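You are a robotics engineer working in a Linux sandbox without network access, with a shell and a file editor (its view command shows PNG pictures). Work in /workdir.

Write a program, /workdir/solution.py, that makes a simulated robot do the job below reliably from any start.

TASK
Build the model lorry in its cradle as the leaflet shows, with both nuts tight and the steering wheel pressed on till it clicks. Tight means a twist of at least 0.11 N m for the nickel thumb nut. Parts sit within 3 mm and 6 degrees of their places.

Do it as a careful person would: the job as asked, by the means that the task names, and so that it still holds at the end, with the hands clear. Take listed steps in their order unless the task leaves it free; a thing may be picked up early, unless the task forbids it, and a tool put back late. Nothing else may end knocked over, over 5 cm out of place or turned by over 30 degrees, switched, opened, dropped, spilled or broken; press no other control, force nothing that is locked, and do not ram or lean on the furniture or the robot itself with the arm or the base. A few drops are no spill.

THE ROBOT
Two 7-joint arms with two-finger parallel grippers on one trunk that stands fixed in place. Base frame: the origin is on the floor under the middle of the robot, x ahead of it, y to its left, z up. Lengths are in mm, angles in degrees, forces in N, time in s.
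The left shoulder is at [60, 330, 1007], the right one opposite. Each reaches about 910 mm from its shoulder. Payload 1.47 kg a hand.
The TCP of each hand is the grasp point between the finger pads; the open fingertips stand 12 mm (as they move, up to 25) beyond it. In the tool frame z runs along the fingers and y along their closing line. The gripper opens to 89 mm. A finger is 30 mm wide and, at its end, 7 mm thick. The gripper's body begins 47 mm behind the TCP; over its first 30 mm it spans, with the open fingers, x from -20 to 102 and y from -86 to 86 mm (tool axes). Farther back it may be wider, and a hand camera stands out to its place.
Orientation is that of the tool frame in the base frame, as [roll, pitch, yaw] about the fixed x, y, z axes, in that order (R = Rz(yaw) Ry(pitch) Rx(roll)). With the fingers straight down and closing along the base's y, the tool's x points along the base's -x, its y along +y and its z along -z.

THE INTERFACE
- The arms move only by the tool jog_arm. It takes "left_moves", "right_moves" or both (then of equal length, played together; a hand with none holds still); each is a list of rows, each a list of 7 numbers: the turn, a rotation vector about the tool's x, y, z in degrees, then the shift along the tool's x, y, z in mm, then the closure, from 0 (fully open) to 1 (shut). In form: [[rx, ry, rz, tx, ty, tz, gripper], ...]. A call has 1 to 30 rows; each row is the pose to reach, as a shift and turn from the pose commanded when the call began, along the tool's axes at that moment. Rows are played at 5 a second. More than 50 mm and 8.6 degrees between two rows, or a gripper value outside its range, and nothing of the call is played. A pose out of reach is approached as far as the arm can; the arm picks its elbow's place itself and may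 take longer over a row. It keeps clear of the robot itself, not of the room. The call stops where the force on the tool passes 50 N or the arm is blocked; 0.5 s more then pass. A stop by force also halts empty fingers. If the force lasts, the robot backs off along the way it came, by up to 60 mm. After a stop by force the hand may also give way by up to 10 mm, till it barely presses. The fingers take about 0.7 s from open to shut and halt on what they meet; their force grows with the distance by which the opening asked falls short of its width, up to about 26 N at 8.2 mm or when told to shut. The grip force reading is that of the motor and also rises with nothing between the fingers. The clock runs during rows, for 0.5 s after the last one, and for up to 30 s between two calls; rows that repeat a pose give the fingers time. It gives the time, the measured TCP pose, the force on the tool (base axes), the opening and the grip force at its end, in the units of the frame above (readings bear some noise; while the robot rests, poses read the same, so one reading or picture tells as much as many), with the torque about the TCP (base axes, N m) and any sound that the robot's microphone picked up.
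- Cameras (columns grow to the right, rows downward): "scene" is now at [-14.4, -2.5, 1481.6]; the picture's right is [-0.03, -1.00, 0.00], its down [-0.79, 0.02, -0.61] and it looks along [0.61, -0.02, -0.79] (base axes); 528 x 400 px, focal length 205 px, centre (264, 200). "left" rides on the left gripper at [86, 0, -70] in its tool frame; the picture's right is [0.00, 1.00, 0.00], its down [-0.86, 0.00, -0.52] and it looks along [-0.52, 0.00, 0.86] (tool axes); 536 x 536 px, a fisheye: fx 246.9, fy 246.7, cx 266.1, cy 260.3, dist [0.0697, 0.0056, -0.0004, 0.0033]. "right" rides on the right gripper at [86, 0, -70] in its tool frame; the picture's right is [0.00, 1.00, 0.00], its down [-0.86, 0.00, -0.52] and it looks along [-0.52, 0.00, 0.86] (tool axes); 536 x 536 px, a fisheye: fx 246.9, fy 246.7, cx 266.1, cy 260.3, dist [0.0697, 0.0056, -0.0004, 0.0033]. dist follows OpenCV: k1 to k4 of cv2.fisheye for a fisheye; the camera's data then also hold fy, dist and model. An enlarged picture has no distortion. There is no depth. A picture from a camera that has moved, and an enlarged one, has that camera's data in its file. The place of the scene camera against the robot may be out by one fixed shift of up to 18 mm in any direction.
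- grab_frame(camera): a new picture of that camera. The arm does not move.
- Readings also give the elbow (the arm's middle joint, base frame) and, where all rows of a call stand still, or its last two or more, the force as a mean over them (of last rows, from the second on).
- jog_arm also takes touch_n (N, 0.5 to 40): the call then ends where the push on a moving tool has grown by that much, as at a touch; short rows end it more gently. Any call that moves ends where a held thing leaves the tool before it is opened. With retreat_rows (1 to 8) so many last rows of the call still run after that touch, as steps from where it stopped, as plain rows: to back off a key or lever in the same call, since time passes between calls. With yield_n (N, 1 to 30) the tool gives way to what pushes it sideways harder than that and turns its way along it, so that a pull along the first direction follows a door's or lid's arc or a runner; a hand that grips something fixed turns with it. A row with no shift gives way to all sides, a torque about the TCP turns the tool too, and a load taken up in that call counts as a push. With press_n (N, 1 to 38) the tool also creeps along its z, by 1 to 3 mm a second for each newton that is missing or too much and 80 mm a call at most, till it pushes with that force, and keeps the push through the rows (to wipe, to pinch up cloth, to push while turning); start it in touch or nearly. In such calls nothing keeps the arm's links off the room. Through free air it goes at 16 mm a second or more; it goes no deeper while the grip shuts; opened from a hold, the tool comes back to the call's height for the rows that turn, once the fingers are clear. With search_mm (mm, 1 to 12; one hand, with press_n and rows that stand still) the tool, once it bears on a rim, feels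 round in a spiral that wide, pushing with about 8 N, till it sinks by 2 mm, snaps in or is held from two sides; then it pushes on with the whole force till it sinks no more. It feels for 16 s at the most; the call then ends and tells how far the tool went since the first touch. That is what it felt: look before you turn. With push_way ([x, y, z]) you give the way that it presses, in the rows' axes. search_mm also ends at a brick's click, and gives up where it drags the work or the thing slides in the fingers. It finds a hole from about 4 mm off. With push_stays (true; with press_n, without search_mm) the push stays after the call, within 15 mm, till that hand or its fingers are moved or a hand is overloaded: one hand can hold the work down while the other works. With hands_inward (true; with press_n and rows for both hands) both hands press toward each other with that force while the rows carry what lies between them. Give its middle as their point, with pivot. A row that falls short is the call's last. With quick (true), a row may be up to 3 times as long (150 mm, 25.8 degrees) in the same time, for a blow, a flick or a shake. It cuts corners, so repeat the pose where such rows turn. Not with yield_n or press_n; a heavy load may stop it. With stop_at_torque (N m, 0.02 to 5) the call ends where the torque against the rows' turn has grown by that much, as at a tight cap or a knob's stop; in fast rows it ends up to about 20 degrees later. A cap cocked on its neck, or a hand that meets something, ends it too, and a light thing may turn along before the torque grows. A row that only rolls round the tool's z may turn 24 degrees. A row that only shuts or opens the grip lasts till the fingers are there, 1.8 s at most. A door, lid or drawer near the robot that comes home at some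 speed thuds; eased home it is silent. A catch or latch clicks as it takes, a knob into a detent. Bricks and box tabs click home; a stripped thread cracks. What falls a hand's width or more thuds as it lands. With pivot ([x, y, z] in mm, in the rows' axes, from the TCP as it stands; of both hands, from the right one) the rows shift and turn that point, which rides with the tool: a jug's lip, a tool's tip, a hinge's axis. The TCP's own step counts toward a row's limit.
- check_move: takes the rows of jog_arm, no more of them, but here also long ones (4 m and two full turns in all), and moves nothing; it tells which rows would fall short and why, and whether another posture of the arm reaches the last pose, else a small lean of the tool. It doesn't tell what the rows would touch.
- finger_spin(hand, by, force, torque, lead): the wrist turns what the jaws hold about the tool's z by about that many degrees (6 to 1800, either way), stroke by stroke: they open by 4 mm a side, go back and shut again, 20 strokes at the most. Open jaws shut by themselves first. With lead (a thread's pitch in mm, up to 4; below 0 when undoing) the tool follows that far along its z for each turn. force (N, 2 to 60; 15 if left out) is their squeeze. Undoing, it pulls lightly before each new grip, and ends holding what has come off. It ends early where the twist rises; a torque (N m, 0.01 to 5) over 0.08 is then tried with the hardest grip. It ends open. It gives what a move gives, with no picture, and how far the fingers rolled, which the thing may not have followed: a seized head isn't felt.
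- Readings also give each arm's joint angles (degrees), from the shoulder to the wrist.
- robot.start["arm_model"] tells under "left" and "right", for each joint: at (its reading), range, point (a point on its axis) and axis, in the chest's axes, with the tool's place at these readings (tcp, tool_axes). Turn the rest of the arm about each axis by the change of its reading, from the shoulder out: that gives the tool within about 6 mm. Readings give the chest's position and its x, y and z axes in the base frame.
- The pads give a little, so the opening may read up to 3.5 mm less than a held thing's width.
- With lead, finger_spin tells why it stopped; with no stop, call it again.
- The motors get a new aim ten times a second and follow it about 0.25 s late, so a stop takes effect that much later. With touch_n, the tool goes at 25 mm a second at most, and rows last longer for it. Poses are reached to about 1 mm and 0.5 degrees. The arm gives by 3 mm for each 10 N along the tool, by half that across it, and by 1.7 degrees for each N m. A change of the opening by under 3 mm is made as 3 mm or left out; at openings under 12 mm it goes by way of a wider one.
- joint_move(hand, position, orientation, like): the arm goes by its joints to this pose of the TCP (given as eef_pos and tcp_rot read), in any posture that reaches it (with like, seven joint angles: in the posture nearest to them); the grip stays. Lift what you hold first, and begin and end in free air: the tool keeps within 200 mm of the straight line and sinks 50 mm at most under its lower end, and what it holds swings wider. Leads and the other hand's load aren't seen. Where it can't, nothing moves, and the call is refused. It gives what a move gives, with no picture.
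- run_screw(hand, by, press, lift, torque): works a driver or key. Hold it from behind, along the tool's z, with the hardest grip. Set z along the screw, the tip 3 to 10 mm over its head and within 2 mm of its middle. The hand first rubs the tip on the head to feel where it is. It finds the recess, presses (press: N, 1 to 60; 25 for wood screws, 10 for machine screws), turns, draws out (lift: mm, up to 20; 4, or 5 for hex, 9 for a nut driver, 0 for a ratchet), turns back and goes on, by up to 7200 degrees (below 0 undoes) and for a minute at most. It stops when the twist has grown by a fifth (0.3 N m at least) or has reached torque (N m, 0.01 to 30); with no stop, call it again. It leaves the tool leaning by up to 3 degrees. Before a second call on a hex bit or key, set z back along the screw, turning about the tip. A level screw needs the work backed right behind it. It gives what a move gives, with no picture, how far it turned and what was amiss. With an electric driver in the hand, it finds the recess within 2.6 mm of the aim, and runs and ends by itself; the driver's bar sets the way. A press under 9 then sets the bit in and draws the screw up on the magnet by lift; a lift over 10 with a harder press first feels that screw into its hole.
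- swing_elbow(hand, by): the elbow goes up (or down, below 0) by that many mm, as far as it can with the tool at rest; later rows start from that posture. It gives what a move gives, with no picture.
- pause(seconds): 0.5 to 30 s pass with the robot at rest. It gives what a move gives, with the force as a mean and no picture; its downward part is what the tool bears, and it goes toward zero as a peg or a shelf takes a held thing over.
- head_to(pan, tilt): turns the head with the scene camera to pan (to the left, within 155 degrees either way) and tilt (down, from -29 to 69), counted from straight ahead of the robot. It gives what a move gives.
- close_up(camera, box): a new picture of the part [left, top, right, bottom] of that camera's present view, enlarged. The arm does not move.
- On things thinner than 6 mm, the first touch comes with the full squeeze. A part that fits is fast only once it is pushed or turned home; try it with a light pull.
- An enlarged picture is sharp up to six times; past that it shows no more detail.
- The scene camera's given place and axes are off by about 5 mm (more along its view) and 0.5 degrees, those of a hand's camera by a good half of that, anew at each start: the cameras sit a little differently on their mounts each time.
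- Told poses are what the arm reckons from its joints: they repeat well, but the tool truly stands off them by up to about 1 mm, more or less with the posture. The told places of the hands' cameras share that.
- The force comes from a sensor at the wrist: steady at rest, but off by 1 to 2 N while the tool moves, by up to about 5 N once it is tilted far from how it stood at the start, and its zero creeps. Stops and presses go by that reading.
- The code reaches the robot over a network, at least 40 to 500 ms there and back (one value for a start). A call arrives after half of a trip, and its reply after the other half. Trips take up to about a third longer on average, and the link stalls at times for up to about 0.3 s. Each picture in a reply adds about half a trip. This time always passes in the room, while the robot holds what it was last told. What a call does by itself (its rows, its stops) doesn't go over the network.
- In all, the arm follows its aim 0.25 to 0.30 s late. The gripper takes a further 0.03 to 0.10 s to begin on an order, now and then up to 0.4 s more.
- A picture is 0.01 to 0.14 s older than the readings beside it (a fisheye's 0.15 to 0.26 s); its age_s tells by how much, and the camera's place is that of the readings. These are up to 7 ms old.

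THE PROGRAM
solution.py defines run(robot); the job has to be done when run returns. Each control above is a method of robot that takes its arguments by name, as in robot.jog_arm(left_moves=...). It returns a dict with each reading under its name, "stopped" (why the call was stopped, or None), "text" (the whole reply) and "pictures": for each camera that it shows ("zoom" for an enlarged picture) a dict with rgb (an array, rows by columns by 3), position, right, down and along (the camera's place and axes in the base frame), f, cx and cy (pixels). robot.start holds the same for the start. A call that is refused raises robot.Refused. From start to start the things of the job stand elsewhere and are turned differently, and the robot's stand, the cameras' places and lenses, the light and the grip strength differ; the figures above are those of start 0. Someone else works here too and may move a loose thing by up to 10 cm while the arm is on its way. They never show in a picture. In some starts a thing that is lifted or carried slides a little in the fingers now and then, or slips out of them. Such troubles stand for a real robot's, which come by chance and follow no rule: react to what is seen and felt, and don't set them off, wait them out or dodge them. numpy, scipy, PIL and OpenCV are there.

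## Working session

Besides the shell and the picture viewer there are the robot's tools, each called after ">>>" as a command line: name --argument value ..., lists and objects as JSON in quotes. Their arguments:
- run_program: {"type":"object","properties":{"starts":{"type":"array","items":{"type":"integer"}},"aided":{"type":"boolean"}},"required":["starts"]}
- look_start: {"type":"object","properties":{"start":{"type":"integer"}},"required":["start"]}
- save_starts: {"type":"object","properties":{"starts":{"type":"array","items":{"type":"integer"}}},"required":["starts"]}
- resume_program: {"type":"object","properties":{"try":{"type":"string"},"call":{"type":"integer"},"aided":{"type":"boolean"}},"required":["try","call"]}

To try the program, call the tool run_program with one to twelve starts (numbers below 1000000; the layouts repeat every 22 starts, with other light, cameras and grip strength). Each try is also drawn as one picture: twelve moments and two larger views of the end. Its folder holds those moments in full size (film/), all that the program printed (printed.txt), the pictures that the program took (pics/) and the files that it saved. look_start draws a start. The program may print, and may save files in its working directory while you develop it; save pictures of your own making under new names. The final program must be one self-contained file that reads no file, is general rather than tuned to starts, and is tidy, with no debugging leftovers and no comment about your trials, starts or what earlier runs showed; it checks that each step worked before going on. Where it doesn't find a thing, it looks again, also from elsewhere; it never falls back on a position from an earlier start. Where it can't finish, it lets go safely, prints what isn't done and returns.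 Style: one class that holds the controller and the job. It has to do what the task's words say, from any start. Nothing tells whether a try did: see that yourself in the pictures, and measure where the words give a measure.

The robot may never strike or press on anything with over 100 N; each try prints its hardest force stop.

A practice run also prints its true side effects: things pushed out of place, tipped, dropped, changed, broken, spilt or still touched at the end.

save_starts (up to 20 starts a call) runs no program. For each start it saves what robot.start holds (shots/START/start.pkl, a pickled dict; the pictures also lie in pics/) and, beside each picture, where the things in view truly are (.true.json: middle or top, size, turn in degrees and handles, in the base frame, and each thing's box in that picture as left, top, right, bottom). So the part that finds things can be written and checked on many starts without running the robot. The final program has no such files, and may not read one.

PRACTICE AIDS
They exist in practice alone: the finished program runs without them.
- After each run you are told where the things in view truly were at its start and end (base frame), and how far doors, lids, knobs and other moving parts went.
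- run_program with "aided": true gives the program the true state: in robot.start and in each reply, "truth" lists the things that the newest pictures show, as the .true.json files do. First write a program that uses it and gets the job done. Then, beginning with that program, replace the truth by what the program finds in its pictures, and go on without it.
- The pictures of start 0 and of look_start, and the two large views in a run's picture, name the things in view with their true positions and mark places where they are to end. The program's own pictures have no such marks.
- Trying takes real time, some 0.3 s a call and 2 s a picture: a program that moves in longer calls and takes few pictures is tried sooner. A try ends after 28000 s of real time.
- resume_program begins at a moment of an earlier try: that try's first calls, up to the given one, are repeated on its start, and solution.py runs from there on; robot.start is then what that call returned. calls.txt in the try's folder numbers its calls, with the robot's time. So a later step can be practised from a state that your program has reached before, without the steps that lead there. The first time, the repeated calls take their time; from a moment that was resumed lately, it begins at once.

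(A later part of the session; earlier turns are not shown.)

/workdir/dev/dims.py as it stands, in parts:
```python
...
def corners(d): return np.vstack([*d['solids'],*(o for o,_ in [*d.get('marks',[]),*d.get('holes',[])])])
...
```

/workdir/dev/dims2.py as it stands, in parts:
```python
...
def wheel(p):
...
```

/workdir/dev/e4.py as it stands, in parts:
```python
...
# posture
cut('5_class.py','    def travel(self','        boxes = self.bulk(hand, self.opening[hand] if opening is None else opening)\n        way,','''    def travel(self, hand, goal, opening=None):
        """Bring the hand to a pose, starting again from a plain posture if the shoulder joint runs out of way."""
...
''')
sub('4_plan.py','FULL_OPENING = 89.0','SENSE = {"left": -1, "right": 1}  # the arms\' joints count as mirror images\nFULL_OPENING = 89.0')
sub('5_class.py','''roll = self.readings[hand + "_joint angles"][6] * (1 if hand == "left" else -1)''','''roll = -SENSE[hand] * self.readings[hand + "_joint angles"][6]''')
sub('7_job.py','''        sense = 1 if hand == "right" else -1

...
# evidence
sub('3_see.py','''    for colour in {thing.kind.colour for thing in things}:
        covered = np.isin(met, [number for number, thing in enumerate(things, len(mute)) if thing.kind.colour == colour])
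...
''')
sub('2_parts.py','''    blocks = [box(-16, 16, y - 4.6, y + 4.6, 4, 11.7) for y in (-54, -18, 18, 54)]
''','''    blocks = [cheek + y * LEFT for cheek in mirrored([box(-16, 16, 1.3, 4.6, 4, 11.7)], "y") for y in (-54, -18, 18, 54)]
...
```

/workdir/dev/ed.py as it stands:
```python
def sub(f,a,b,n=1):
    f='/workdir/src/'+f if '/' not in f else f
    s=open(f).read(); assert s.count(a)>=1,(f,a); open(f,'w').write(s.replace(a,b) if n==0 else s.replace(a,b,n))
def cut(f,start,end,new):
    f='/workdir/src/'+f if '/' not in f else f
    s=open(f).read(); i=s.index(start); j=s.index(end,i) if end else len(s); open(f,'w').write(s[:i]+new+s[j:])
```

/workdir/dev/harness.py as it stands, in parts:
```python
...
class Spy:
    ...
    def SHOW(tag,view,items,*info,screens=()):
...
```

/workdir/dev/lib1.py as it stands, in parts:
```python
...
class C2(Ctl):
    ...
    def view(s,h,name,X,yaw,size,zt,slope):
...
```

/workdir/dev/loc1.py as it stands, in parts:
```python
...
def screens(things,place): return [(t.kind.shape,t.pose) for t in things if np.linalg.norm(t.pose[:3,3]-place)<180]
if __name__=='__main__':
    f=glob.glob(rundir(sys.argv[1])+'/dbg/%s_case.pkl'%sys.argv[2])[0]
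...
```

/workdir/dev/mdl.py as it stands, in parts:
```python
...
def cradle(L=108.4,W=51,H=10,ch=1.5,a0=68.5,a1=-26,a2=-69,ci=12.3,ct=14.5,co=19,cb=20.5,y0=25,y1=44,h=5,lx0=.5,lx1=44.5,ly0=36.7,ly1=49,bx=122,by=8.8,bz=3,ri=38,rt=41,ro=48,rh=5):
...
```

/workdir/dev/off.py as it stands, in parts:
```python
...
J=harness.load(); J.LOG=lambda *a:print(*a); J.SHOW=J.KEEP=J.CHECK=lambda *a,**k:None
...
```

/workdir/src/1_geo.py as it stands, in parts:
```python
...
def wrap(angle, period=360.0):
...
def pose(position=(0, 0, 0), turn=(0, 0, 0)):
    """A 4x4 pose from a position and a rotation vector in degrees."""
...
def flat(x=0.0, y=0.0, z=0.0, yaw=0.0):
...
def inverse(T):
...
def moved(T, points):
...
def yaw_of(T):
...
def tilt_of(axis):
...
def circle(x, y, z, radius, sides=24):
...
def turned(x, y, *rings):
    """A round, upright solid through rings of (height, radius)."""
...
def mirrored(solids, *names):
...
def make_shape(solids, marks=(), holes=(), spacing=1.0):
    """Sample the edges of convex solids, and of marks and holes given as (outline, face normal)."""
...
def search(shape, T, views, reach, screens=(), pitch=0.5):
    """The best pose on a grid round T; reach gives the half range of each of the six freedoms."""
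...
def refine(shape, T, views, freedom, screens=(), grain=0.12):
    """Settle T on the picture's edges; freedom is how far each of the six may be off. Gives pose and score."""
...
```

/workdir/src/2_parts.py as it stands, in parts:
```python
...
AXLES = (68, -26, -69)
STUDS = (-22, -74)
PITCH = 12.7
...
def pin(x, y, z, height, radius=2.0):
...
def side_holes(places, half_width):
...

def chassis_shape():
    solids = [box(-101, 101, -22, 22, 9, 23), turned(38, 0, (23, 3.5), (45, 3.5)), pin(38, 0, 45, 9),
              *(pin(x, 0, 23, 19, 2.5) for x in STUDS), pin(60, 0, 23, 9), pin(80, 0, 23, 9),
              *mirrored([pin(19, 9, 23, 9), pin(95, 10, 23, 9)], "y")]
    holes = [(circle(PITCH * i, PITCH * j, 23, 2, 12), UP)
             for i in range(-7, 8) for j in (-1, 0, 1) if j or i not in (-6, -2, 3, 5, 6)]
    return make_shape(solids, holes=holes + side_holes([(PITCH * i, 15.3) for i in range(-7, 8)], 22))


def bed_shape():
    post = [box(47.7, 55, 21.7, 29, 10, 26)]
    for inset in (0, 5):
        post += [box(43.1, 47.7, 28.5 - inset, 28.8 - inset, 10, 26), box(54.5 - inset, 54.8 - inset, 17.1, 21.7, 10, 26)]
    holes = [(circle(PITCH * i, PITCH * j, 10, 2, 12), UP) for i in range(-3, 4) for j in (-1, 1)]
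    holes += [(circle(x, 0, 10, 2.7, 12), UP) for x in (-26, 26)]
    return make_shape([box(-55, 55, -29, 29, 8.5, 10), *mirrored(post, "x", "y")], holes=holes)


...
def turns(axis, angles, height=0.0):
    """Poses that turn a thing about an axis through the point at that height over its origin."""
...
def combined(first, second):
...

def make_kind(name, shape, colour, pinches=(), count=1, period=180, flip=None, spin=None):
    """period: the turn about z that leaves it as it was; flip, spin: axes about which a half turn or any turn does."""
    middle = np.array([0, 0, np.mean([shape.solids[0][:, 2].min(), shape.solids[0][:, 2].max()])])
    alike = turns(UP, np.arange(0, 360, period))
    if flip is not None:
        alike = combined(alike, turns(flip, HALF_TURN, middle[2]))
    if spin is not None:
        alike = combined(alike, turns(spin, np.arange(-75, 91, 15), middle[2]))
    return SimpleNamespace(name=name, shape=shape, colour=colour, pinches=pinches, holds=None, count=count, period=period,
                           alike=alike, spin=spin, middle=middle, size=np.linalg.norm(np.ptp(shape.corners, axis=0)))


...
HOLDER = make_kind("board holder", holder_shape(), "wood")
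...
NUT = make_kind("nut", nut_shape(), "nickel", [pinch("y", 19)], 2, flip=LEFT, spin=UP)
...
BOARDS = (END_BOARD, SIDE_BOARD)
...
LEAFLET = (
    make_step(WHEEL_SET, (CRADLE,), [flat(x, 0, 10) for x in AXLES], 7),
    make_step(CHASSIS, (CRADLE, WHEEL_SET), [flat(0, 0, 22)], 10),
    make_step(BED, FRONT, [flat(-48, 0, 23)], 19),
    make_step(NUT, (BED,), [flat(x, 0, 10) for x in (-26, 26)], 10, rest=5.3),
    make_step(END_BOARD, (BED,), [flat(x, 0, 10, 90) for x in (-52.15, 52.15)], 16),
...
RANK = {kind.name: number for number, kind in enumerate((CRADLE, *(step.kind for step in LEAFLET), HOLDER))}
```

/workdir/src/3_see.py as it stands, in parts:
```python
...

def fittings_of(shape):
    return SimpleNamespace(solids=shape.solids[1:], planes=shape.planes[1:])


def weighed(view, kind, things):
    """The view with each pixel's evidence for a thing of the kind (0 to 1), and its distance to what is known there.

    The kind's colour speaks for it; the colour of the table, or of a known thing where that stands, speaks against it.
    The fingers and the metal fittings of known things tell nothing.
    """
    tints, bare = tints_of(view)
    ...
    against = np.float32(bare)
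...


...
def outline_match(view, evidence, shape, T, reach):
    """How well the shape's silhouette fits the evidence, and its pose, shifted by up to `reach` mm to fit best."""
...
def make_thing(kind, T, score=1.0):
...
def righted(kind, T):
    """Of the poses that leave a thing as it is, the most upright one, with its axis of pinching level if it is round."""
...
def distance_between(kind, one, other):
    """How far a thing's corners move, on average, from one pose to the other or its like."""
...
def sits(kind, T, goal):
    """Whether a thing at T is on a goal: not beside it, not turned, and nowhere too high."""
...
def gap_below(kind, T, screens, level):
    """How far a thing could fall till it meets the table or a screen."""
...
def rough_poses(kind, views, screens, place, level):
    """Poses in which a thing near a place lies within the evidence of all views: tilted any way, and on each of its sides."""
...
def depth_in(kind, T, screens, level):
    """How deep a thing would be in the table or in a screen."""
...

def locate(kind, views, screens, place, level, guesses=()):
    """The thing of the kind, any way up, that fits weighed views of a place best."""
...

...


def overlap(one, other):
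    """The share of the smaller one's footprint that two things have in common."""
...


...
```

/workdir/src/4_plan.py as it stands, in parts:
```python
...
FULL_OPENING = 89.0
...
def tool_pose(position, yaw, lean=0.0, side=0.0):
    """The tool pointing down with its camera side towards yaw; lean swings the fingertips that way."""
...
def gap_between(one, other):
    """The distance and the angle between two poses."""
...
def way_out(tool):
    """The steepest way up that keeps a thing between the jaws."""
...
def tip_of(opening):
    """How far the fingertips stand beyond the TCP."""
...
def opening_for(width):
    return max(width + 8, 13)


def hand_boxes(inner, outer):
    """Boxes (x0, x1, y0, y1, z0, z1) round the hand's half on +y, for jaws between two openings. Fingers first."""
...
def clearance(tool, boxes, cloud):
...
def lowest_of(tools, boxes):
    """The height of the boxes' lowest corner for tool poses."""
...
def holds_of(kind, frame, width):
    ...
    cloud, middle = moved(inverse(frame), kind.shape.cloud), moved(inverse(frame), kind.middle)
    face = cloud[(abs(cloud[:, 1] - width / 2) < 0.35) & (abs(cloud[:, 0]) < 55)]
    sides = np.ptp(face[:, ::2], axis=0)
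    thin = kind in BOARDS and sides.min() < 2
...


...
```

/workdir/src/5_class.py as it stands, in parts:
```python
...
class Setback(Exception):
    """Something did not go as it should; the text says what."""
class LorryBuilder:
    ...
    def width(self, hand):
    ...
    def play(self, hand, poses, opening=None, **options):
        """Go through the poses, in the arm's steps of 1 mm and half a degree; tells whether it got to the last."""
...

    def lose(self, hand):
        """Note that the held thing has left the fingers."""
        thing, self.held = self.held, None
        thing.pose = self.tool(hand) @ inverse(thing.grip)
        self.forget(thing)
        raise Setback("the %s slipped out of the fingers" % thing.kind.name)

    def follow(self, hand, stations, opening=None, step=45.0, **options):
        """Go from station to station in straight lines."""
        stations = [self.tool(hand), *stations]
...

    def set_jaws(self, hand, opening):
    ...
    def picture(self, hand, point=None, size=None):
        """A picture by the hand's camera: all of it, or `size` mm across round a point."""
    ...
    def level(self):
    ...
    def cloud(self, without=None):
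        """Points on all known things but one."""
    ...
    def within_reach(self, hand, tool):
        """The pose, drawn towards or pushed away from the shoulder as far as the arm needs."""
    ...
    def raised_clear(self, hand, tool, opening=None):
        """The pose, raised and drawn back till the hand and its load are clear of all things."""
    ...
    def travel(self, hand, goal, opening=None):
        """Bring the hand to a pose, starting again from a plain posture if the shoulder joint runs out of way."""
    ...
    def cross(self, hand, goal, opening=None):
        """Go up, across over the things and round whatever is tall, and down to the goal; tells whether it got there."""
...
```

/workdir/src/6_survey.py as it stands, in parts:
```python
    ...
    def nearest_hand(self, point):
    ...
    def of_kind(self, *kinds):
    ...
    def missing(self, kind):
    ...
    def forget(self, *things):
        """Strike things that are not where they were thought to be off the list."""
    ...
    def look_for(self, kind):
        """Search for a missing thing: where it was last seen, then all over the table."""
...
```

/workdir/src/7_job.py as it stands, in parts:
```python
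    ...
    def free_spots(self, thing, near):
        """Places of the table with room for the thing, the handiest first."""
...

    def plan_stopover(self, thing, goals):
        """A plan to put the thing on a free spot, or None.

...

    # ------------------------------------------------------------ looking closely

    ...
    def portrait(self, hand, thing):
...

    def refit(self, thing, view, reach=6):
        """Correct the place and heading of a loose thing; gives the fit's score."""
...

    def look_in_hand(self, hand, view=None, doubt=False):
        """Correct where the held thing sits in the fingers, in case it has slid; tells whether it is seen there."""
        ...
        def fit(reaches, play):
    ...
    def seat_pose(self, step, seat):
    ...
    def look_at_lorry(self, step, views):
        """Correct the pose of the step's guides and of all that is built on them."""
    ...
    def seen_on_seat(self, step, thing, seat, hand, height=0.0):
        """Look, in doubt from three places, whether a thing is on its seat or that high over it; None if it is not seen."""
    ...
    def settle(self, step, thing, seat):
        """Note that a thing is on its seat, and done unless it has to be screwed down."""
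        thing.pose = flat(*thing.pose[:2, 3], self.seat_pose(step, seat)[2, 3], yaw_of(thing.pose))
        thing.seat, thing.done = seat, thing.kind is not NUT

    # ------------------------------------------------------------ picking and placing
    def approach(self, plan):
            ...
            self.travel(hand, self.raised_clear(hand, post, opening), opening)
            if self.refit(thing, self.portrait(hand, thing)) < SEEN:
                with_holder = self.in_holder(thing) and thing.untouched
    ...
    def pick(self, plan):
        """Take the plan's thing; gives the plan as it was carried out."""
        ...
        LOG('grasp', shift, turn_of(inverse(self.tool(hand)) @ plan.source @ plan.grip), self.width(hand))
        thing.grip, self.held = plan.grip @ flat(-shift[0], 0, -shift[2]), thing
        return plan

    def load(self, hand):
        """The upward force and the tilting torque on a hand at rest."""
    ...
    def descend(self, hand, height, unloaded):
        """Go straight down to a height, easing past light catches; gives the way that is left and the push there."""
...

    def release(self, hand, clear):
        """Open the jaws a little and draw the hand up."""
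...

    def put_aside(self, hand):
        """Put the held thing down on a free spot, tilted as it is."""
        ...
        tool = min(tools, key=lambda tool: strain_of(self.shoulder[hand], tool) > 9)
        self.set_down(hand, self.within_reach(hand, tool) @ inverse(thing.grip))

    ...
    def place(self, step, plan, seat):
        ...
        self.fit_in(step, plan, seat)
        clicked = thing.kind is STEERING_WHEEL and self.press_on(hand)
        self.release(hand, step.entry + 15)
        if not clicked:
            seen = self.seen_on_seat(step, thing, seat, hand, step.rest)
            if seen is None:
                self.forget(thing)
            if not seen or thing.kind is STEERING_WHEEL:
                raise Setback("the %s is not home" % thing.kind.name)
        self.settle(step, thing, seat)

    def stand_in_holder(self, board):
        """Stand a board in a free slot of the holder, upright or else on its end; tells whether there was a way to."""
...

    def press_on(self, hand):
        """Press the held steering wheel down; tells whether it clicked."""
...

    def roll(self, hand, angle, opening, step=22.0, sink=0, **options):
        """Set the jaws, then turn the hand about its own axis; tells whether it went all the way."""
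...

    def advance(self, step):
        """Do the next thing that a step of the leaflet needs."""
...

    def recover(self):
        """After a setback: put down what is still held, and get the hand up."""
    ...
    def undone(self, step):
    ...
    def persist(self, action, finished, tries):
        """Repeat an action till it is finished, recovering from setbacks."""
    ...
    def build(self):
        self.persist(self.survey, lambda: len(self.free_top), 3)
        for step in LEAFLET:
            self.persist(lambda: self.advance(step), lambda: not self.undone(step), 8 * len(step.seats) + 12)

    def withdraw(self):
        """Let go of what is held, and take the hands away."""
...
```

View /workdir/m1.png

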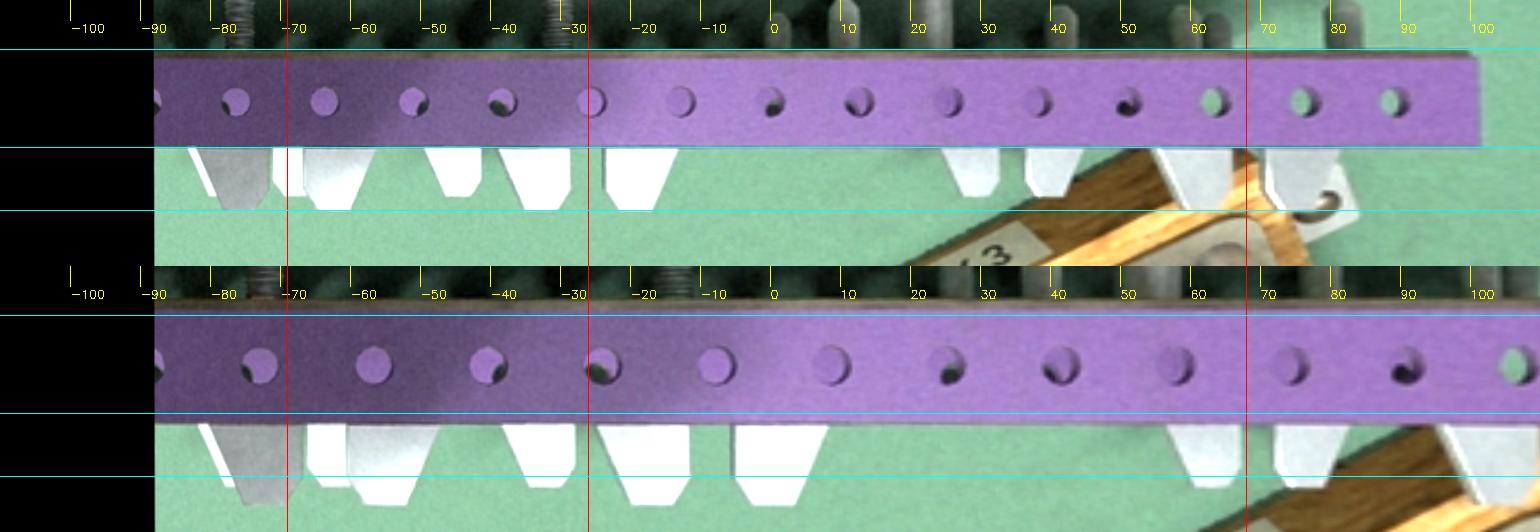

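```bash
cd /workdir/dev && cat > e5.py <<'EOF'
from ed import *
# chassis as a channel with forks
cut('2_parts.py','def chassis_shape','def bed_shape','''def chassis_shape():
    prong = np.array([(x, y, z) for x, z in ((2.4, 9), (2.4, 2.5), (4.2, 0), (8.8, 0), (12.8, 9)) for y in (20.7, 22)])
    solids = [*mirrored([box(-101, 101, 20.7, 22, 9, 23)], "y"), box(-101, 101, -20.7, 20.7, 21.7, 23),
              *(solid + x * AHEAD for solid in mirrored([prong], "x", "y") for x in AXLES),
              turned(38, 0, (23, 3.5), (45, 3.5)), pin(38, 0, 45, 9), *(pin(x, 0, 23, 19, 2.5) for x in STUDS),
              pin(60, 0, 23, 9), pin(80, 0, 23, 9), *mirrored([pin(19, 9, 23, 9), pin(95, 10, 23, 9)], "y")]
    holes = [(circle(PITCH * i, PITCH * j, z, 2, 12), normal) for z, normal in ((23, UP), (21.7, -UP))
             for i in range(-7, 8) for j in (-1, 0, 1) if j or i not in (-6, -2, 3, 5, 6)]
    return make_shape(solids, holes=holes + side_holes([(PITCH * i, 15.3) for i in range(-7, 8)], 22))


''')
cut('3_see.py','def fittings_of','def weighed','''def fittings_of(shape):
    small = [number for number, solid in enumerate(shape.solids) if np.ptp(solid, axis=0).max() < 30]
    return SimpleNamespace(solids=[shape.solids[i] for i in small], planes=[shape.planes[i] for i in small])


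''')
sub('4_plan.py','''    face = cloud[(abs(cloud[:, 1] - width / 2) < 0.35) & (abs(cloud[:, 0]) < 55)]
''','''    face, back = (cloud[(abs(cloud[:, 1] - y) < 0.35) & (abs(cloud[:, 0]) < 55)] for y in (width / 2, -width / 2))
    face = face[cKDTree(back[:, ::2]).query(face[:, ::2])[0] < 3]
''')
# resting poses
sub('2_parts.py','def make_kind(','''def sides_of(shape):
    """The outward normals of the sides that a shape may rest on."""
    hull = ConvexHull(shape.corners)
    a, b, c = shape.corners[hull.simplices].transpose(1, 0, 2)
    normals = hull.equations[:, :3]
    areas = (normals @ normals.T > 0.9999) @ np.linalg.norm(np.cross(b - a, c - a), axis=1)
    return normals[areas > 0.05 * areas.max()]


def make_kind(''')
sub('2_parts.py','''alike=alike, spin=spin, middle=middle, size=np.linalg.norm(np.ptp(shape.corners, axis=0)))''','''alike=alike, spin=spin, middle=middle, sides=sides_of(shape),
                           size=np.linalg.norm(np.ptp(shape.corners, axis=0)))''')
cut('3_see.py','def locate(kind','def overlap(','''def levelled(kind, T):
    """The pose, turned about the thing's middle till the side that faces down most is level."""
    down = min(kind.sides @ T[:3, :3].T, key=lambda normal: normal[2])
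    middle, axis = moved(T, kind.middle), np.cross(UP, down)
    return pose(middle, axis / (np.linalg.norm(axis) + 1e-9) * tilt_of(-down)) @ flat(*-middle) @ T


def locate(kind, views, screens, place, level, guesses=()):
    """The thing of the kind, any way up, that fits weighed views of a place best; level poses are likelier."""
    def tried(T, tilting=True, grains=(0.6, 0.4, 0.25)):
        freedom = np.array([1, 1, 1, turn * tilting, turn * tilting, turn])
        for grain in grains:
            T, score = refine(kind.shape, T, views, freedom * grain * 8, screens, grain)
        match = np.mean([outline_match(view, view.evidence, kind.shape, T, 0)[0] for view in views])
        resting = depth_in(kind, T, screens, level) < 3 and gap_below(kind, T, screens, level) < 4
        return make_thing(kind, T, (match + 0.3) * score * (1 if resting else 0.75) * (1 if tilting else 1.12))

    def best(things):
        return max(things, key=lambda thing: thing.score)

    turn = np.degrees(6 / kind.size)
    poses = [search(kind.shape, T, views, (12, 12, 0, 0, 0, 3), screens, 0.8)[0] for T in guesses
             if np.linalg.norm((moved(T, kind.middle) - place)[:2]) < kind.size / 2 + 30]
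    found = sorted(map(tried, poses + rough_poses(kind, views, screens, place, level)), key=lambda thing: -thing.score)[:3]
    found += [tried(found[0].pose @ turns(axis, [180], kind.middle[2])[0]) for axis in np.eye(3)]
    free, flush = best(found), best(tried(levelled(kind, thing.pose), False) for thing in found)
    thing = best([free, flush])
    T = righted(kind, tried(thing.pose, thing is free, [0.15]).pose)
    height = moved(T, kind.shape.corners)[:, 2].min() - level
    return make_thing(kind, flat(z=-height * (thing is flush and abs(height) < 2)) @ T, thing.score)


''')
# slips
cut('5_class.py','    def lose(self','    def follow(','''    def lose(self, hand):
        """Note that the held thing has left its place in the fingers, and open them so that they take nothing along."""
        thing, self.held = self.held, None
        thing.pose = self.tool(hand) @ inverse(thing.grip)
        self.set_jaws(hand, opening_for(thing.width))
        self.forget(thing)
        raise Setback("the %s slipped out of the fingers" % thing.kind.name)

''')
sub('7_job.py','''        thing.grip, self.held = plan.grip @ flat(-shift[0], 0, -shift[2]), thing
''','''        thing.grip, thing.width, self.held = plan.grip @ flat(-shift[0], 0, -shift[2]), plan.width, thing
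''')
# stopovers
cut('7_job.py','    def plan_stopover','    # ------------------------------------------------------------ looking closely','''    def plan_removal(self, thing, ways, spots):
        """A plan to put the thing on one of the spots, tilted in one of the ways and headed anyhow, or None."""
        kind = thing.kind
        for spot in spots:
            places = [flat(*spot - np.r_[moved(T, kind.middle)[:2], moved(T, kind.shape.corners)[:, 2].min() - 4]) @ T
                      for T in combined(turns(UP, range(0, 360, 45)), ways)]
            plan = self.plan(thing, places)
            if plan is not None:
                return plan
        return None

    def plan_stopover(self, thing, goals):
        """A plan to put the thing on a free spot, or None.

        It is to stand there so that another hold takes it to one of the goals, or else to be more upright than it is,
        or at least to lie in the open.
        """
        kind, spots = thing.kind, self.free_spots(thing, (thing.pose[:3, 3] + goals[0][:3, 3]) / 2)
        for spot in spots * (kind not in BOARDS):
            stands = [flat(*spot, yaw) for yaw in np.arange(0, 1 if kind.spin is UP else kind.period, 45)]
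            if self.plan(thing, stands) is not None:
                onward = [self.plan(thing, goals, T) for T in stands]
                least = min((plan.cost for plan in onward if plan), default=0)
                stands = [T for T, plan in zip(stands, onward) if plan and plan.cost < least + 2]
                plan = self.plan(thing, stands) if stands else None
                if plan is not None:
                    return plan
        for tilt in np.arange(20, (tilt_of(thing.pose[:3, 2]) - 24) * (kind not in BOARDS), 14):
            ways = np.concatenate([turns(axis, (tilt, -tilt)) for axis in (AHEAD, LEFT)])[:1 if kind.spin is UP else 4]
            plan = self.plan_removal(thing, ways, spots[:2])
            if plan is not None:
                return plan
        return self.plan_removal(thing, thing.pose[None], [spot for spot in spots if gap_between(flat(*spot), thing.pose)[0] > 50])

''')
sub('7_job.py','''        thing.seat, thing.done = seat, thing.kind is not NUT
''','''        thing.seat, thing.done = seat, not step.rest

    def inspect(self, steps):
        """Look whether the things of the steps that are not fastened still sit on their seats."""
        for step in steps:
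            for thing in self.of_kind(step.kind):
                if thing.done and not step.rest:
                    hand, middle = self.nearest_hand(thing.pose[:3, 3]), moved(thing.pose, thing.kind.middle)
                    self.travel(hand, self.raised_clear(hand, tool_pose(middle + 75 * UP, self.bearing(hand, middle))))
                    if not self.seen_on_seat(step, thing, thing.seat, hand):
                        self.forget(thing)
                        raise Setback("the %s has been knocked off its seat" % thing.kind.name)
''')
sub('7_job.py','and done unless it has to be screwed down','and done unless it has to be fastened')
cut('7_job.py','    def release(self','    def put_aside','''    def release(self, hand, clear, wider=0):
        """Open the jaws a little, or as much wider as there is room for, and draw the hand up."""
        thing, tool, opening = self.held, self.tool(hand), opening_for(self.width(hand))
        thing.pose, self.held = tool @ inverse(thing.grip), None
        for extra in range(wider, 0, -6):
            boxes = hand_boxes(opening, opening + extra)
            if lowest_of(tool, boxes) > min(self.level + 1, lowest_of(tool, hand_boxes(opening, opening))) - 0.3 \\
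                    and clearance(tool, boxes, np.vstack([self.cloud(thing), self.others])) > 3:
                opening += extra
                break
        self.set_jaws(hand, opening)
        self.follow(hand, [flat(*clear * way_out(tool)) @ self.tool(hand)])

    def set_down(self, hand, place, height=18):
        """Put the held thing on the table, by touch from a height. Unless it stands upright then, it has to be found anew."""
        thing = self.held
        self.travel(hand, flat(z=height) @ place @ thing.grip)
        self.descend(hand, (place @ thing.grip)[2, 3] - 14, self.load(hand))
        self.release(hand, 35, 24)
        if tilt_of(thing.pose[:3, 2]) < 3 and abs(thing.pose[2, 3] - self.level) < 3 and thing.kind not in BOARDS:
            thing.pose = flat(*thing.pose[:2, 3], self.level, yaw_of(thing.pose))
        else:
            self.forget(thing)

''')
sub('7_job.py','''self.within_reach(hand, tool) @ inverse(thing.grip))''','''self.within_reach(hand, tool) @ inverse(thing.grip), 18 + thing.kind.size / 4)''')
sub('7_job.py','turned_','swung',0)
sub('4_plan.py','    return max(width + 8, 13)','    return np.clip(width + 8, 13, FULL_OPENING)')
cut('7_job.py','        clicked = thing.kind is STEERING','    def stand_in_holder','''        self.release(hand, step.entry + 15)
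        seen = self.seen_on_seat(step, thing, seat, hand, step.rest)
        if seen is None:
            self.forget(thing)
        if not seen:
            raise Setback("the %s is not home" % thing.kind.name)
        self.settle(step, thing, seat)

''')
cut('7_job.py','    def press_on','    def roll(','''    def press_on(self, step, wheel):
        """Press the steering wheel that stands on its column down with the fingertips till it clicks."""
        hand = self.nearest_hand(wheel.pose[:3, 3])
        bearing = self.bearing(hand, wheel.pose[:3, 3])
        yaw = bearing + wrap(yaw_of(self.cradle.pose) + 90 - bearing, 180)

        def aim(height):
            return tool_pose(moved(self.seat_pose(step, wheel.seat), (0, 0, 9 + tip_of(7) + height)), yaw)

        self.travel(hand, aim(25), 7)
        self.look_at_lorry(step, [self.picture(hand, wheel.pose[:3, 3], 150)])
        self.follow(hand, [aim(9)], touch_n=3)
        touched, clicked = not self.follow(hand, [aim(-2)], step=1, touch_n=2), False
        LOG('touch', (self.tool(hand) - aim(0))[:3, 3])
        for force in (16, 24, 32):
            if touched and not clicked:
                self.play(hand, [self.tool(hand)] * 10, press_n=force)
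                LOG('press', force, self.readings.get("heard"), (self.tool(hand) - aim(0))[:3, 3])
                clicked = "snap" in self.readings["heard"]
        self.follow(hand, [flat(z=20) @ self.tool(hand), aim(30)])
        self.set_jaws(hand, 30)
        if clicked:
            self.look_at_lorry(step, [self.picture(hand, wheel.pose[:3, 3], 150)])
        elif not (touched and self.seen_on_seat(step, wheel, wheel.seat, hand, -1)):
            self.forget(wheel)
            raise Setback("the steering wheel does not click home")
        wheel.done = True

''')
cut('7_job.py','    def advance(self','    def recover(','''    def retrieve(self, step, seats):
        """Find a missing thing of a step. It may have fallen onto its seat, or have knocked something off."""
        thing, number = self.look_for(step.kind), RANK[step.kind.name]
        for seat in seats:
            if sits(step.kind, thing.pose, flat(z=step.rest) @ self.seat_pose(step, seat)):
                return self.settle(step, thing, seat)
        return self.inspect(LEAFLET[max(number - 2, 0):number])

    def carry_out(self, plan, thing):
        """Take a thing to the free spot that a plan names."""
        if plan is None:
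            self.forget(thing)
            raise Setback("no hold suits the " + thing.kind.name)
        plan = self.pick(plan)
        self.set_down(plan.hand, plan.goals[plan.goal] @ plan.turn)

    def advance(self):
        """Do the next thing that the leaflet needs."""
        step = next(step for step in LEAFLET if self.undone(step))
        kind = step.kind
        if self.held is not None:
            return self.put_aside(self.busy_hand)
        for thing in self.things:
            if thing.seat is not None and not thing.done:
                return (self.screw_down if kind is NUT else self.press_on)(step, thing)
            if thing.seat is None and thing.kind is not kind and not thing.untouched and overlap(thing, self.cradle) > 0.3:
                spots = self.free_spots(thing, thing.pose[:3, 3])
                return self.carry_out(self.plan_removal(thing, thing.pose[None], spots), thing)
        loose = [thing for thing in self.of_kind(kind) if thing.seat is None]
        seats = [seat for seat in step.seats if not any(seat is thing.seat for thing in self.things)]
        goals = [self.seat_pose(step, seat) for seat in seats]
        if kind in BOARDS and not loose and self.missing(HOLDER) and self.searches % 3 < 2:
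            return self.look_for(HOLDER)
        if self.missing(kind) and (self.last_seen is not None or not loose):
            return self.retrieve(step, seats)
        strays = [thing for thing in loose if not thing.untouched] or loose
        plans = list(filter(None, (self.plan(thing, goals) for thing in strays)))
        if plans:
            plan = self.pick(min(plans, key=lambda plan: plan.cost))
            return self.place(step, plan, seats[plan.goal])
        if kind in BOARDS and self.stand_in_holder(strays[0]):
            return None
        return self.carry_out(self.plan_stopover(strays[0], goals), strays[0])

''')
cut('7_job.py','        for step in LEAFLET:\n            self.persist','    def withdraw','''        for number, step in enumerate(LEAFLET, 1):
            self.persist(self.advance, lambda: not any(map(self.undone, LEAFLET[:number])), 8 * len(step.seats) + 16)

''')
EOF
python3 e5.py && cat > t3.py <<'EOF'
from off import *
for k in J.LOOSE+J.BOARDS: 
    t=np.round(J.tilt_of(-k.sides)).astype(int); print(k.name,len(k.shape.cloud),sorted(set(t.tolist())))
EOF
python3 t3.py; cd ..; OMP_NUM_THREADS=1 OPENBLAS_NUM_THREADS=1 python3 dev/locall.py '047_start2/dbg/(149|158|201)|047_start4/dbg/(364|387)|047_start7/dbg/(209|321|337|367|387|408|437)|045_start4/dbg/(112|200|327|336)|045_start6/dbg/(130|231|277|589|654|729|855|944)|045_start1/dbg/160|045_start10/dbg/(179|655|351)' | cut -c1-
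```

```text
board holder 4882 [0, 150, 169, 180]
wheel set 3107 [7, 8, 22, 37, 38, 52, 53, 67, 68, 82, 90, 98, 112, 127, 128, 142, 158, 172]
chassis 10962 [0, 20, 21, 90, 124, 141, 142, 143, 144, 159]
load bed 4156 [0, 90, 180]
nut 890 [0, 90, 180]
seat 1269 [0, 90, 121, 135, 180]
bonnet 1604 [0, 90, 138, 180]
radiator 2148 [0, 90, 142]
steering wheel 1026 [0, 52, 180]
cab 3736 [0, 90, 180]
roof 2236 [0, 55, 90, 134, 180]
end board 968 [0, 90, 180]
side board 1948 [0, 90, 180]
045_start1 160 chassis 0.81 tilt 0 err 1 off 30 z49 tilt 0
045_start10 179 chassis 0.81 tilt 0 err 1 off 30 z49 tilt 0
045_start10 351 nut 0.67 tilt 89 at [ 392. -698.  749.]
045_start10 655 steering wheel 0.92 tilt 179 err 1 off 6 z4 tilt 180
045_start4 112 wheel set 0.55 tilt 9 err 2 off 6 z25 tilt 9
045_start4 200 load bed 0.75 tilt 6 err 4 off 8 z15 tilt 6
045_start4 327 nut 0.43 tilt 89 err 1 off 48 z65 tilt 90
045_start4 336 nut 0.45 tilt 89 err 2 off 38 z65 tilt 90
045_start6 130 wheel set 0.77 tilt 0 err 1 off 12 z19 tilt 116
045_start6 231 wheel set 0.63 tilt 8 err 1 off 5 z25 tilt 17
045_start6 277 chassis 0.76 tilt 0 err 1 off 92 z28 tilt 1
045_start6 589 side board 0.63 tilt 17 err 1 off 63 z82 tilt 17
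045_start6 654 side board 0.40 tilt 0 err 2 off 2 z18 tilt 6
045_start6 729 side board 0.52 tilt 5 err 1 off 25 z18 tilt 6
045_start6 855 seat 0.97 tilt 0 err 1 off 3 z13 tilt 0
045_start6 944 radiator 0.85 tilt 0 err 3 off 8 z21 tilt 0
047_start2 149 chassis 0.51 tilt 13 err 1 off 117 z31 tilt 14
047_start2 158 chassis 0.63 tilt 13 err 1 off 12 z31 tilt 14
047_start2 201 chassis 0.79 tilt 124 err 2 off 57 z16 tilt 124
047_start4 364 end board 1.05 tilt 89 err 1 off 9 z1 tilt 90
047_start4 387 end board 0.75 tilt 87 err 1 off 4 z7 tilt 86
047_start7 209 nut 0.70 tilt 0 err 1 off 59 z5 tilt 0
047_start7 321 nut 0.60 tilt 0 at [652.   0. 745.]
047_start7 337 nut 0.72 tilt 0 at [652.   0. 745.]
047_start7 367 nut 0.68 tilt 0 at [652.   0. 745.]
047_start7 387 nut 0.58 tilt 0 at [652.   0. 745.]
047_start7 408 nut 0.74 tilt 0 at [652.   0. 745.]
047_start7 437 nut 0.52 tilt 0 at [653.   0. 745.]
```

```bash
cd /workdir/dev && cat > t3.py <<'EOF'
from off import *
import collections,re
from multiprocessing import Pool
kinds={k.name.replace(' ','_'):k for k in J.LOOSE+J.BOARDS}
def one(f):
    v,(T,)=pickle.load(open(f,'rb')); kind=kinds[re.search(r'refit_(.*)\.pkl',f)[1]]; out=[]
    hs=[]
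    for k,sh in enumerate((0,14,25)):
        b=J.LorryBuilder.__new__(J.LorryBuilder); th=J.make_thing(kind,J.flat(*sh*J.flat(yaw=hash(f)%360)[:3,0])@T); b.things=[th]; b.held=None
        got={}
        J.SHOW=lambda tag,view,items,*a,**k: got.update(v=view,T=items[0][1])
        s=b.refit(th,v); m=J.outline_match(got['v'],got['v'].evidence,kind.shape,got['T'],0)[0]
        out.append((s,m,J.distance_between(kind,got['T'],T)))
    return kind.name,f,out
if __name__=='__main__':
    fs=[f for f in sorted(glob.glob('/workdir/runs/047_start*/dbg/*refit*.pkl'))]
    R=collections.defaultdict(list)
    with Pool(2) as p:
        for k,f,o in p.imap(one,fs): R[k].append(o)
    pickle.dump(R,open('refit.pkl','wb'))
    for k,o in R.items():
        o=np.array(o); t=o[:,0]; n=o[:,1:].reshape(-1,3); n=n[n[:,2]>3]
        print(k,len(t),'true s',np.percentile(t[:,0],(0,50)),'m',np.percentile(t[:,1],(0,50)),'prod',((t[:,1]+.3)*t[:,0]).min().round(2),'| false',len(n),'s',np.percentile(n[:,0],(50,100)),'m',np.percentile(n[:,1],(50,100)),'prod',((n[:,1]+.3)*n[:,0]).max().round(2))
EOF
time OMP_NUM_THREADS=1 OPENBLAS_NUM_THREADS=1 python3 t3.py
```

```text
wheel set 22 true s [0.64 0.72] m [0.55 0.71] prod 0.55 | false 43 s [0.16 0.37] m [0.07 0.38] prod 0.24
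chassis 16 true s [0.26 0.61] m [0.   0.66] prod 0.08 | false 32 s [0.29 0.64] m [0.33 0.77] prod 0.56
load bed 6 true s [0.57 0.69] m [0.84 0.92] prod 0.69 | false 12 s [0.16 0.31] m [0.43 0.74] prod 0.29
nut 19 true s [0.08 0.46] m [-0.11  0.71] prod 0.01 | false 38 s [0.08 0.4 ] m [-0.11  0.41] prod 0.27
end board 14 true s [0.61 0.69] m [0.33 0.39] prod 0.39 | false 28 s [0.26 0.39] m [-0.04  0.34] prod 0.23
side board 11 true s [0.73 0.75] m [0.39 0.44] prod 0.5 | false 22 s [0.35 0.56] m [0.06 0.39] prod 0.39
seat 5 true s [0.72 0.78] m [0.84 0.94] prod 0.89 | false 10 s [0.21 0.42] m [0.06 0.57] prod 0.37
bonnet 6 true s [0.66 0.76] m [0.77 0.92] prod 0.84 | false 12 s [0.24 0.35] m [0.28 0.55] prod 0.3
radiator 5 true s [0.83 0.9 ] m [0.79 0.86] prod 0.96 | false 10 s [0.29 0.56] m [0.25 0.49] prod 0.42
steering wheel 9 true s [0.78 0.84] m [0.33 0.47] prod 0.51 | false 18 s [0.26 0.48] m [-0.06  0.26] prod 0.22
cab 6 true s [0.73 0.78] m [0.58 0.88] prod 0.7 | false 12 s [0.19 0.53] m [0.05 0.59] prod 0.47
roof 5 true s [0.68 0.76] m [0.9  0.97] prod 0.87 | false 10 s [0.2  0.41] m [0.29 0.51] prod 0.27
real	0m39.750s
user	1m13.698s
sys	0m1.625s
```

```bash
cd /workdir/dev && cat > e5.py <<'EOF'
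from ed import *
cut('7_job.py','    def refit(self','    def look_in_hand','''    def refit(self, thing, view):
        """Correct the place and heading of a loose thing; tells whether it is seen well enough for that."""
        kind, screens = thing.kind, self.screens(thing.pose, thing)
        view = weighed(view, kind, [other for other in self.things if other is not thing])
        upright = tilt_of(thing.pose[:3, 2]) < 1
        turn, fits = 0 if upright and kind.spin is UP else 6, []
        places = (thing.pose, outline_match(view, view.evidence, kind.shape, thing.pose, 22)[1])
        guesses = [search(kind.shape, T @ flat(yaw=way), [view], (6, 6, 0, 0, 0, turn), screens, 0.8)[0]
                   for T in places for way in (HALF_TURN if upright and kind.period == 360 else (0,))]
        for T in (thing.pose, *guesses):
            T, _ = refine(kind.shape, T, [view], (2, 2, 0.3, 0, 0, turn / 2), screens, 0.35)
            T, score = refine(kind.shape, T, [view], (1, 1, 0.3, 0, 0, turn / 4), screens, 0.15)
            fits.append((T, score * (outline_match(view, view.evidence, kind.shape, T, 0)[0] + 0.3)))
        T, score = max(fits, key=lambda fit: fit[1])
        SHOW('refit ' + kind.name, view, [(kind.shape, T)], [f[1] for f in fits], T[:3, 3] - thing.pose[:3, 3], wrap(yaw_of(T) - yaw_of(thing.pose)))
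        seen = score > (0.42 if thing.untouched and kind not in BOARDS else 0.24)
        if seen:
            thing.pose = T
        return seen

''')
sub('7_job.py','if self.refit(thing, self.portrait(hand, thing)) < SEEN:','if not self.refit(thing, self.portrait(hand, thing)):')
EOF
python3 e5.py; sed -i "s/J.SHOW=lambda tag,view,items,\*a,\*\*k: got.update(v=view,T=items\[0\]\[1\])/J.SHOW=lambda tag,view,items,*a,**k: got.update(v=view,T=items[0][1],s=max(a[0]))/; s/s=b.refit(th,v); m=/b.refit(th,v); s=got['s']; m=/" t3.py;  OMP_NUM_THREADS=1 OPENBLAS_NUM_THREADS=1 python3 t3.py | sed 's/prod [0-9.]*//g'
```

```text
Traceback (most recent call last):
  File "/workdir/dev/t3.py", line 23, in <module>
    print(k,len(t),'true s',np.percentile(t[:,0],(0,50)),'m',np.percentile(t[:,1],(0,50)),'prod',((t[:,1]+.3)*t[:,0]).min().round(2),'| false',len(n),'s',np.percentile(n[:,0],(50,100)),'m',np.percentile(n[:,1],(50,100)),'prod',((n[:,1]+.3)*n[:,0]).max().round(2))
                                                                                                                                                          ~~~~~~~~~~~~~^^^^^^^^^^^^^^^^^
IndexError: index -1 is out of bounds for axis 0 with size 0
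```

```bash
cd /workdir/dev && python3 - <<'EOF'
import pickle,numpy as np
np.set_printoptions(precision=2,suppress=True,linewidth=200)
for k,o in pickle.load(open('refit.pkl','rb')).items():
    o=np.array(o); t=o[:,0]; n=o[:,1:].reshape(-1,3); n=n[n[:,2]>3]
    print(k,len(t),'true',np.sort(t[:,0])[:5],'moved',(t[:,2]>1).sum(),'| false',np.sort(n[:,0])[::-1][:6])
EOF
```

```text
wheel set 22 true [0.55 0.56 0.61 0.63 0.67] moved 0 | false []
chassis 16 true [0.08 0.52 0.53 0.55 0.55] moved 0 | false [0.68 0.68 0.65 0.65 0.52 0.51]
load bed 6 true [0.69 0.8  0.82 0.85 0.85] moved 0 | false [0.25]
nut 19 true [0.07 0.31 0.32 0.33 0.34] moved 1 | false [0.26 0.25 0.07 0.07]
end board 14 true [0.39 0.41 0.42 0.44 0.44] moved 0 | false [0.57 0.43 0.39 0.39 0.36 0.36]
side board 11 true [0.51 0.51 0.53 0.55 0.56] moved 0 | false [0.59 0.59 0.37 0.33]
seat 5 true [0.89 0.9  0.91 0.94 0.99] moved 0 | false []
bonnet 6 true [0.84 0.85 0.87 0.88 0.89] moved 0 | false []
radiator 5 true [0.96 0.98 1.03 1.03 1.06] moved 0 | false []
steering wheel 9 true [0.51 0.52 0.53 0.53 0.65] moved 0 | false [0.24]
cab 6 true [0.7  0.84 0.87 0.91 0.97] moved 0 | false []
roof 5 true [0.87 0.91 0.93 1.01 1.03] moved 0 | false []
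```

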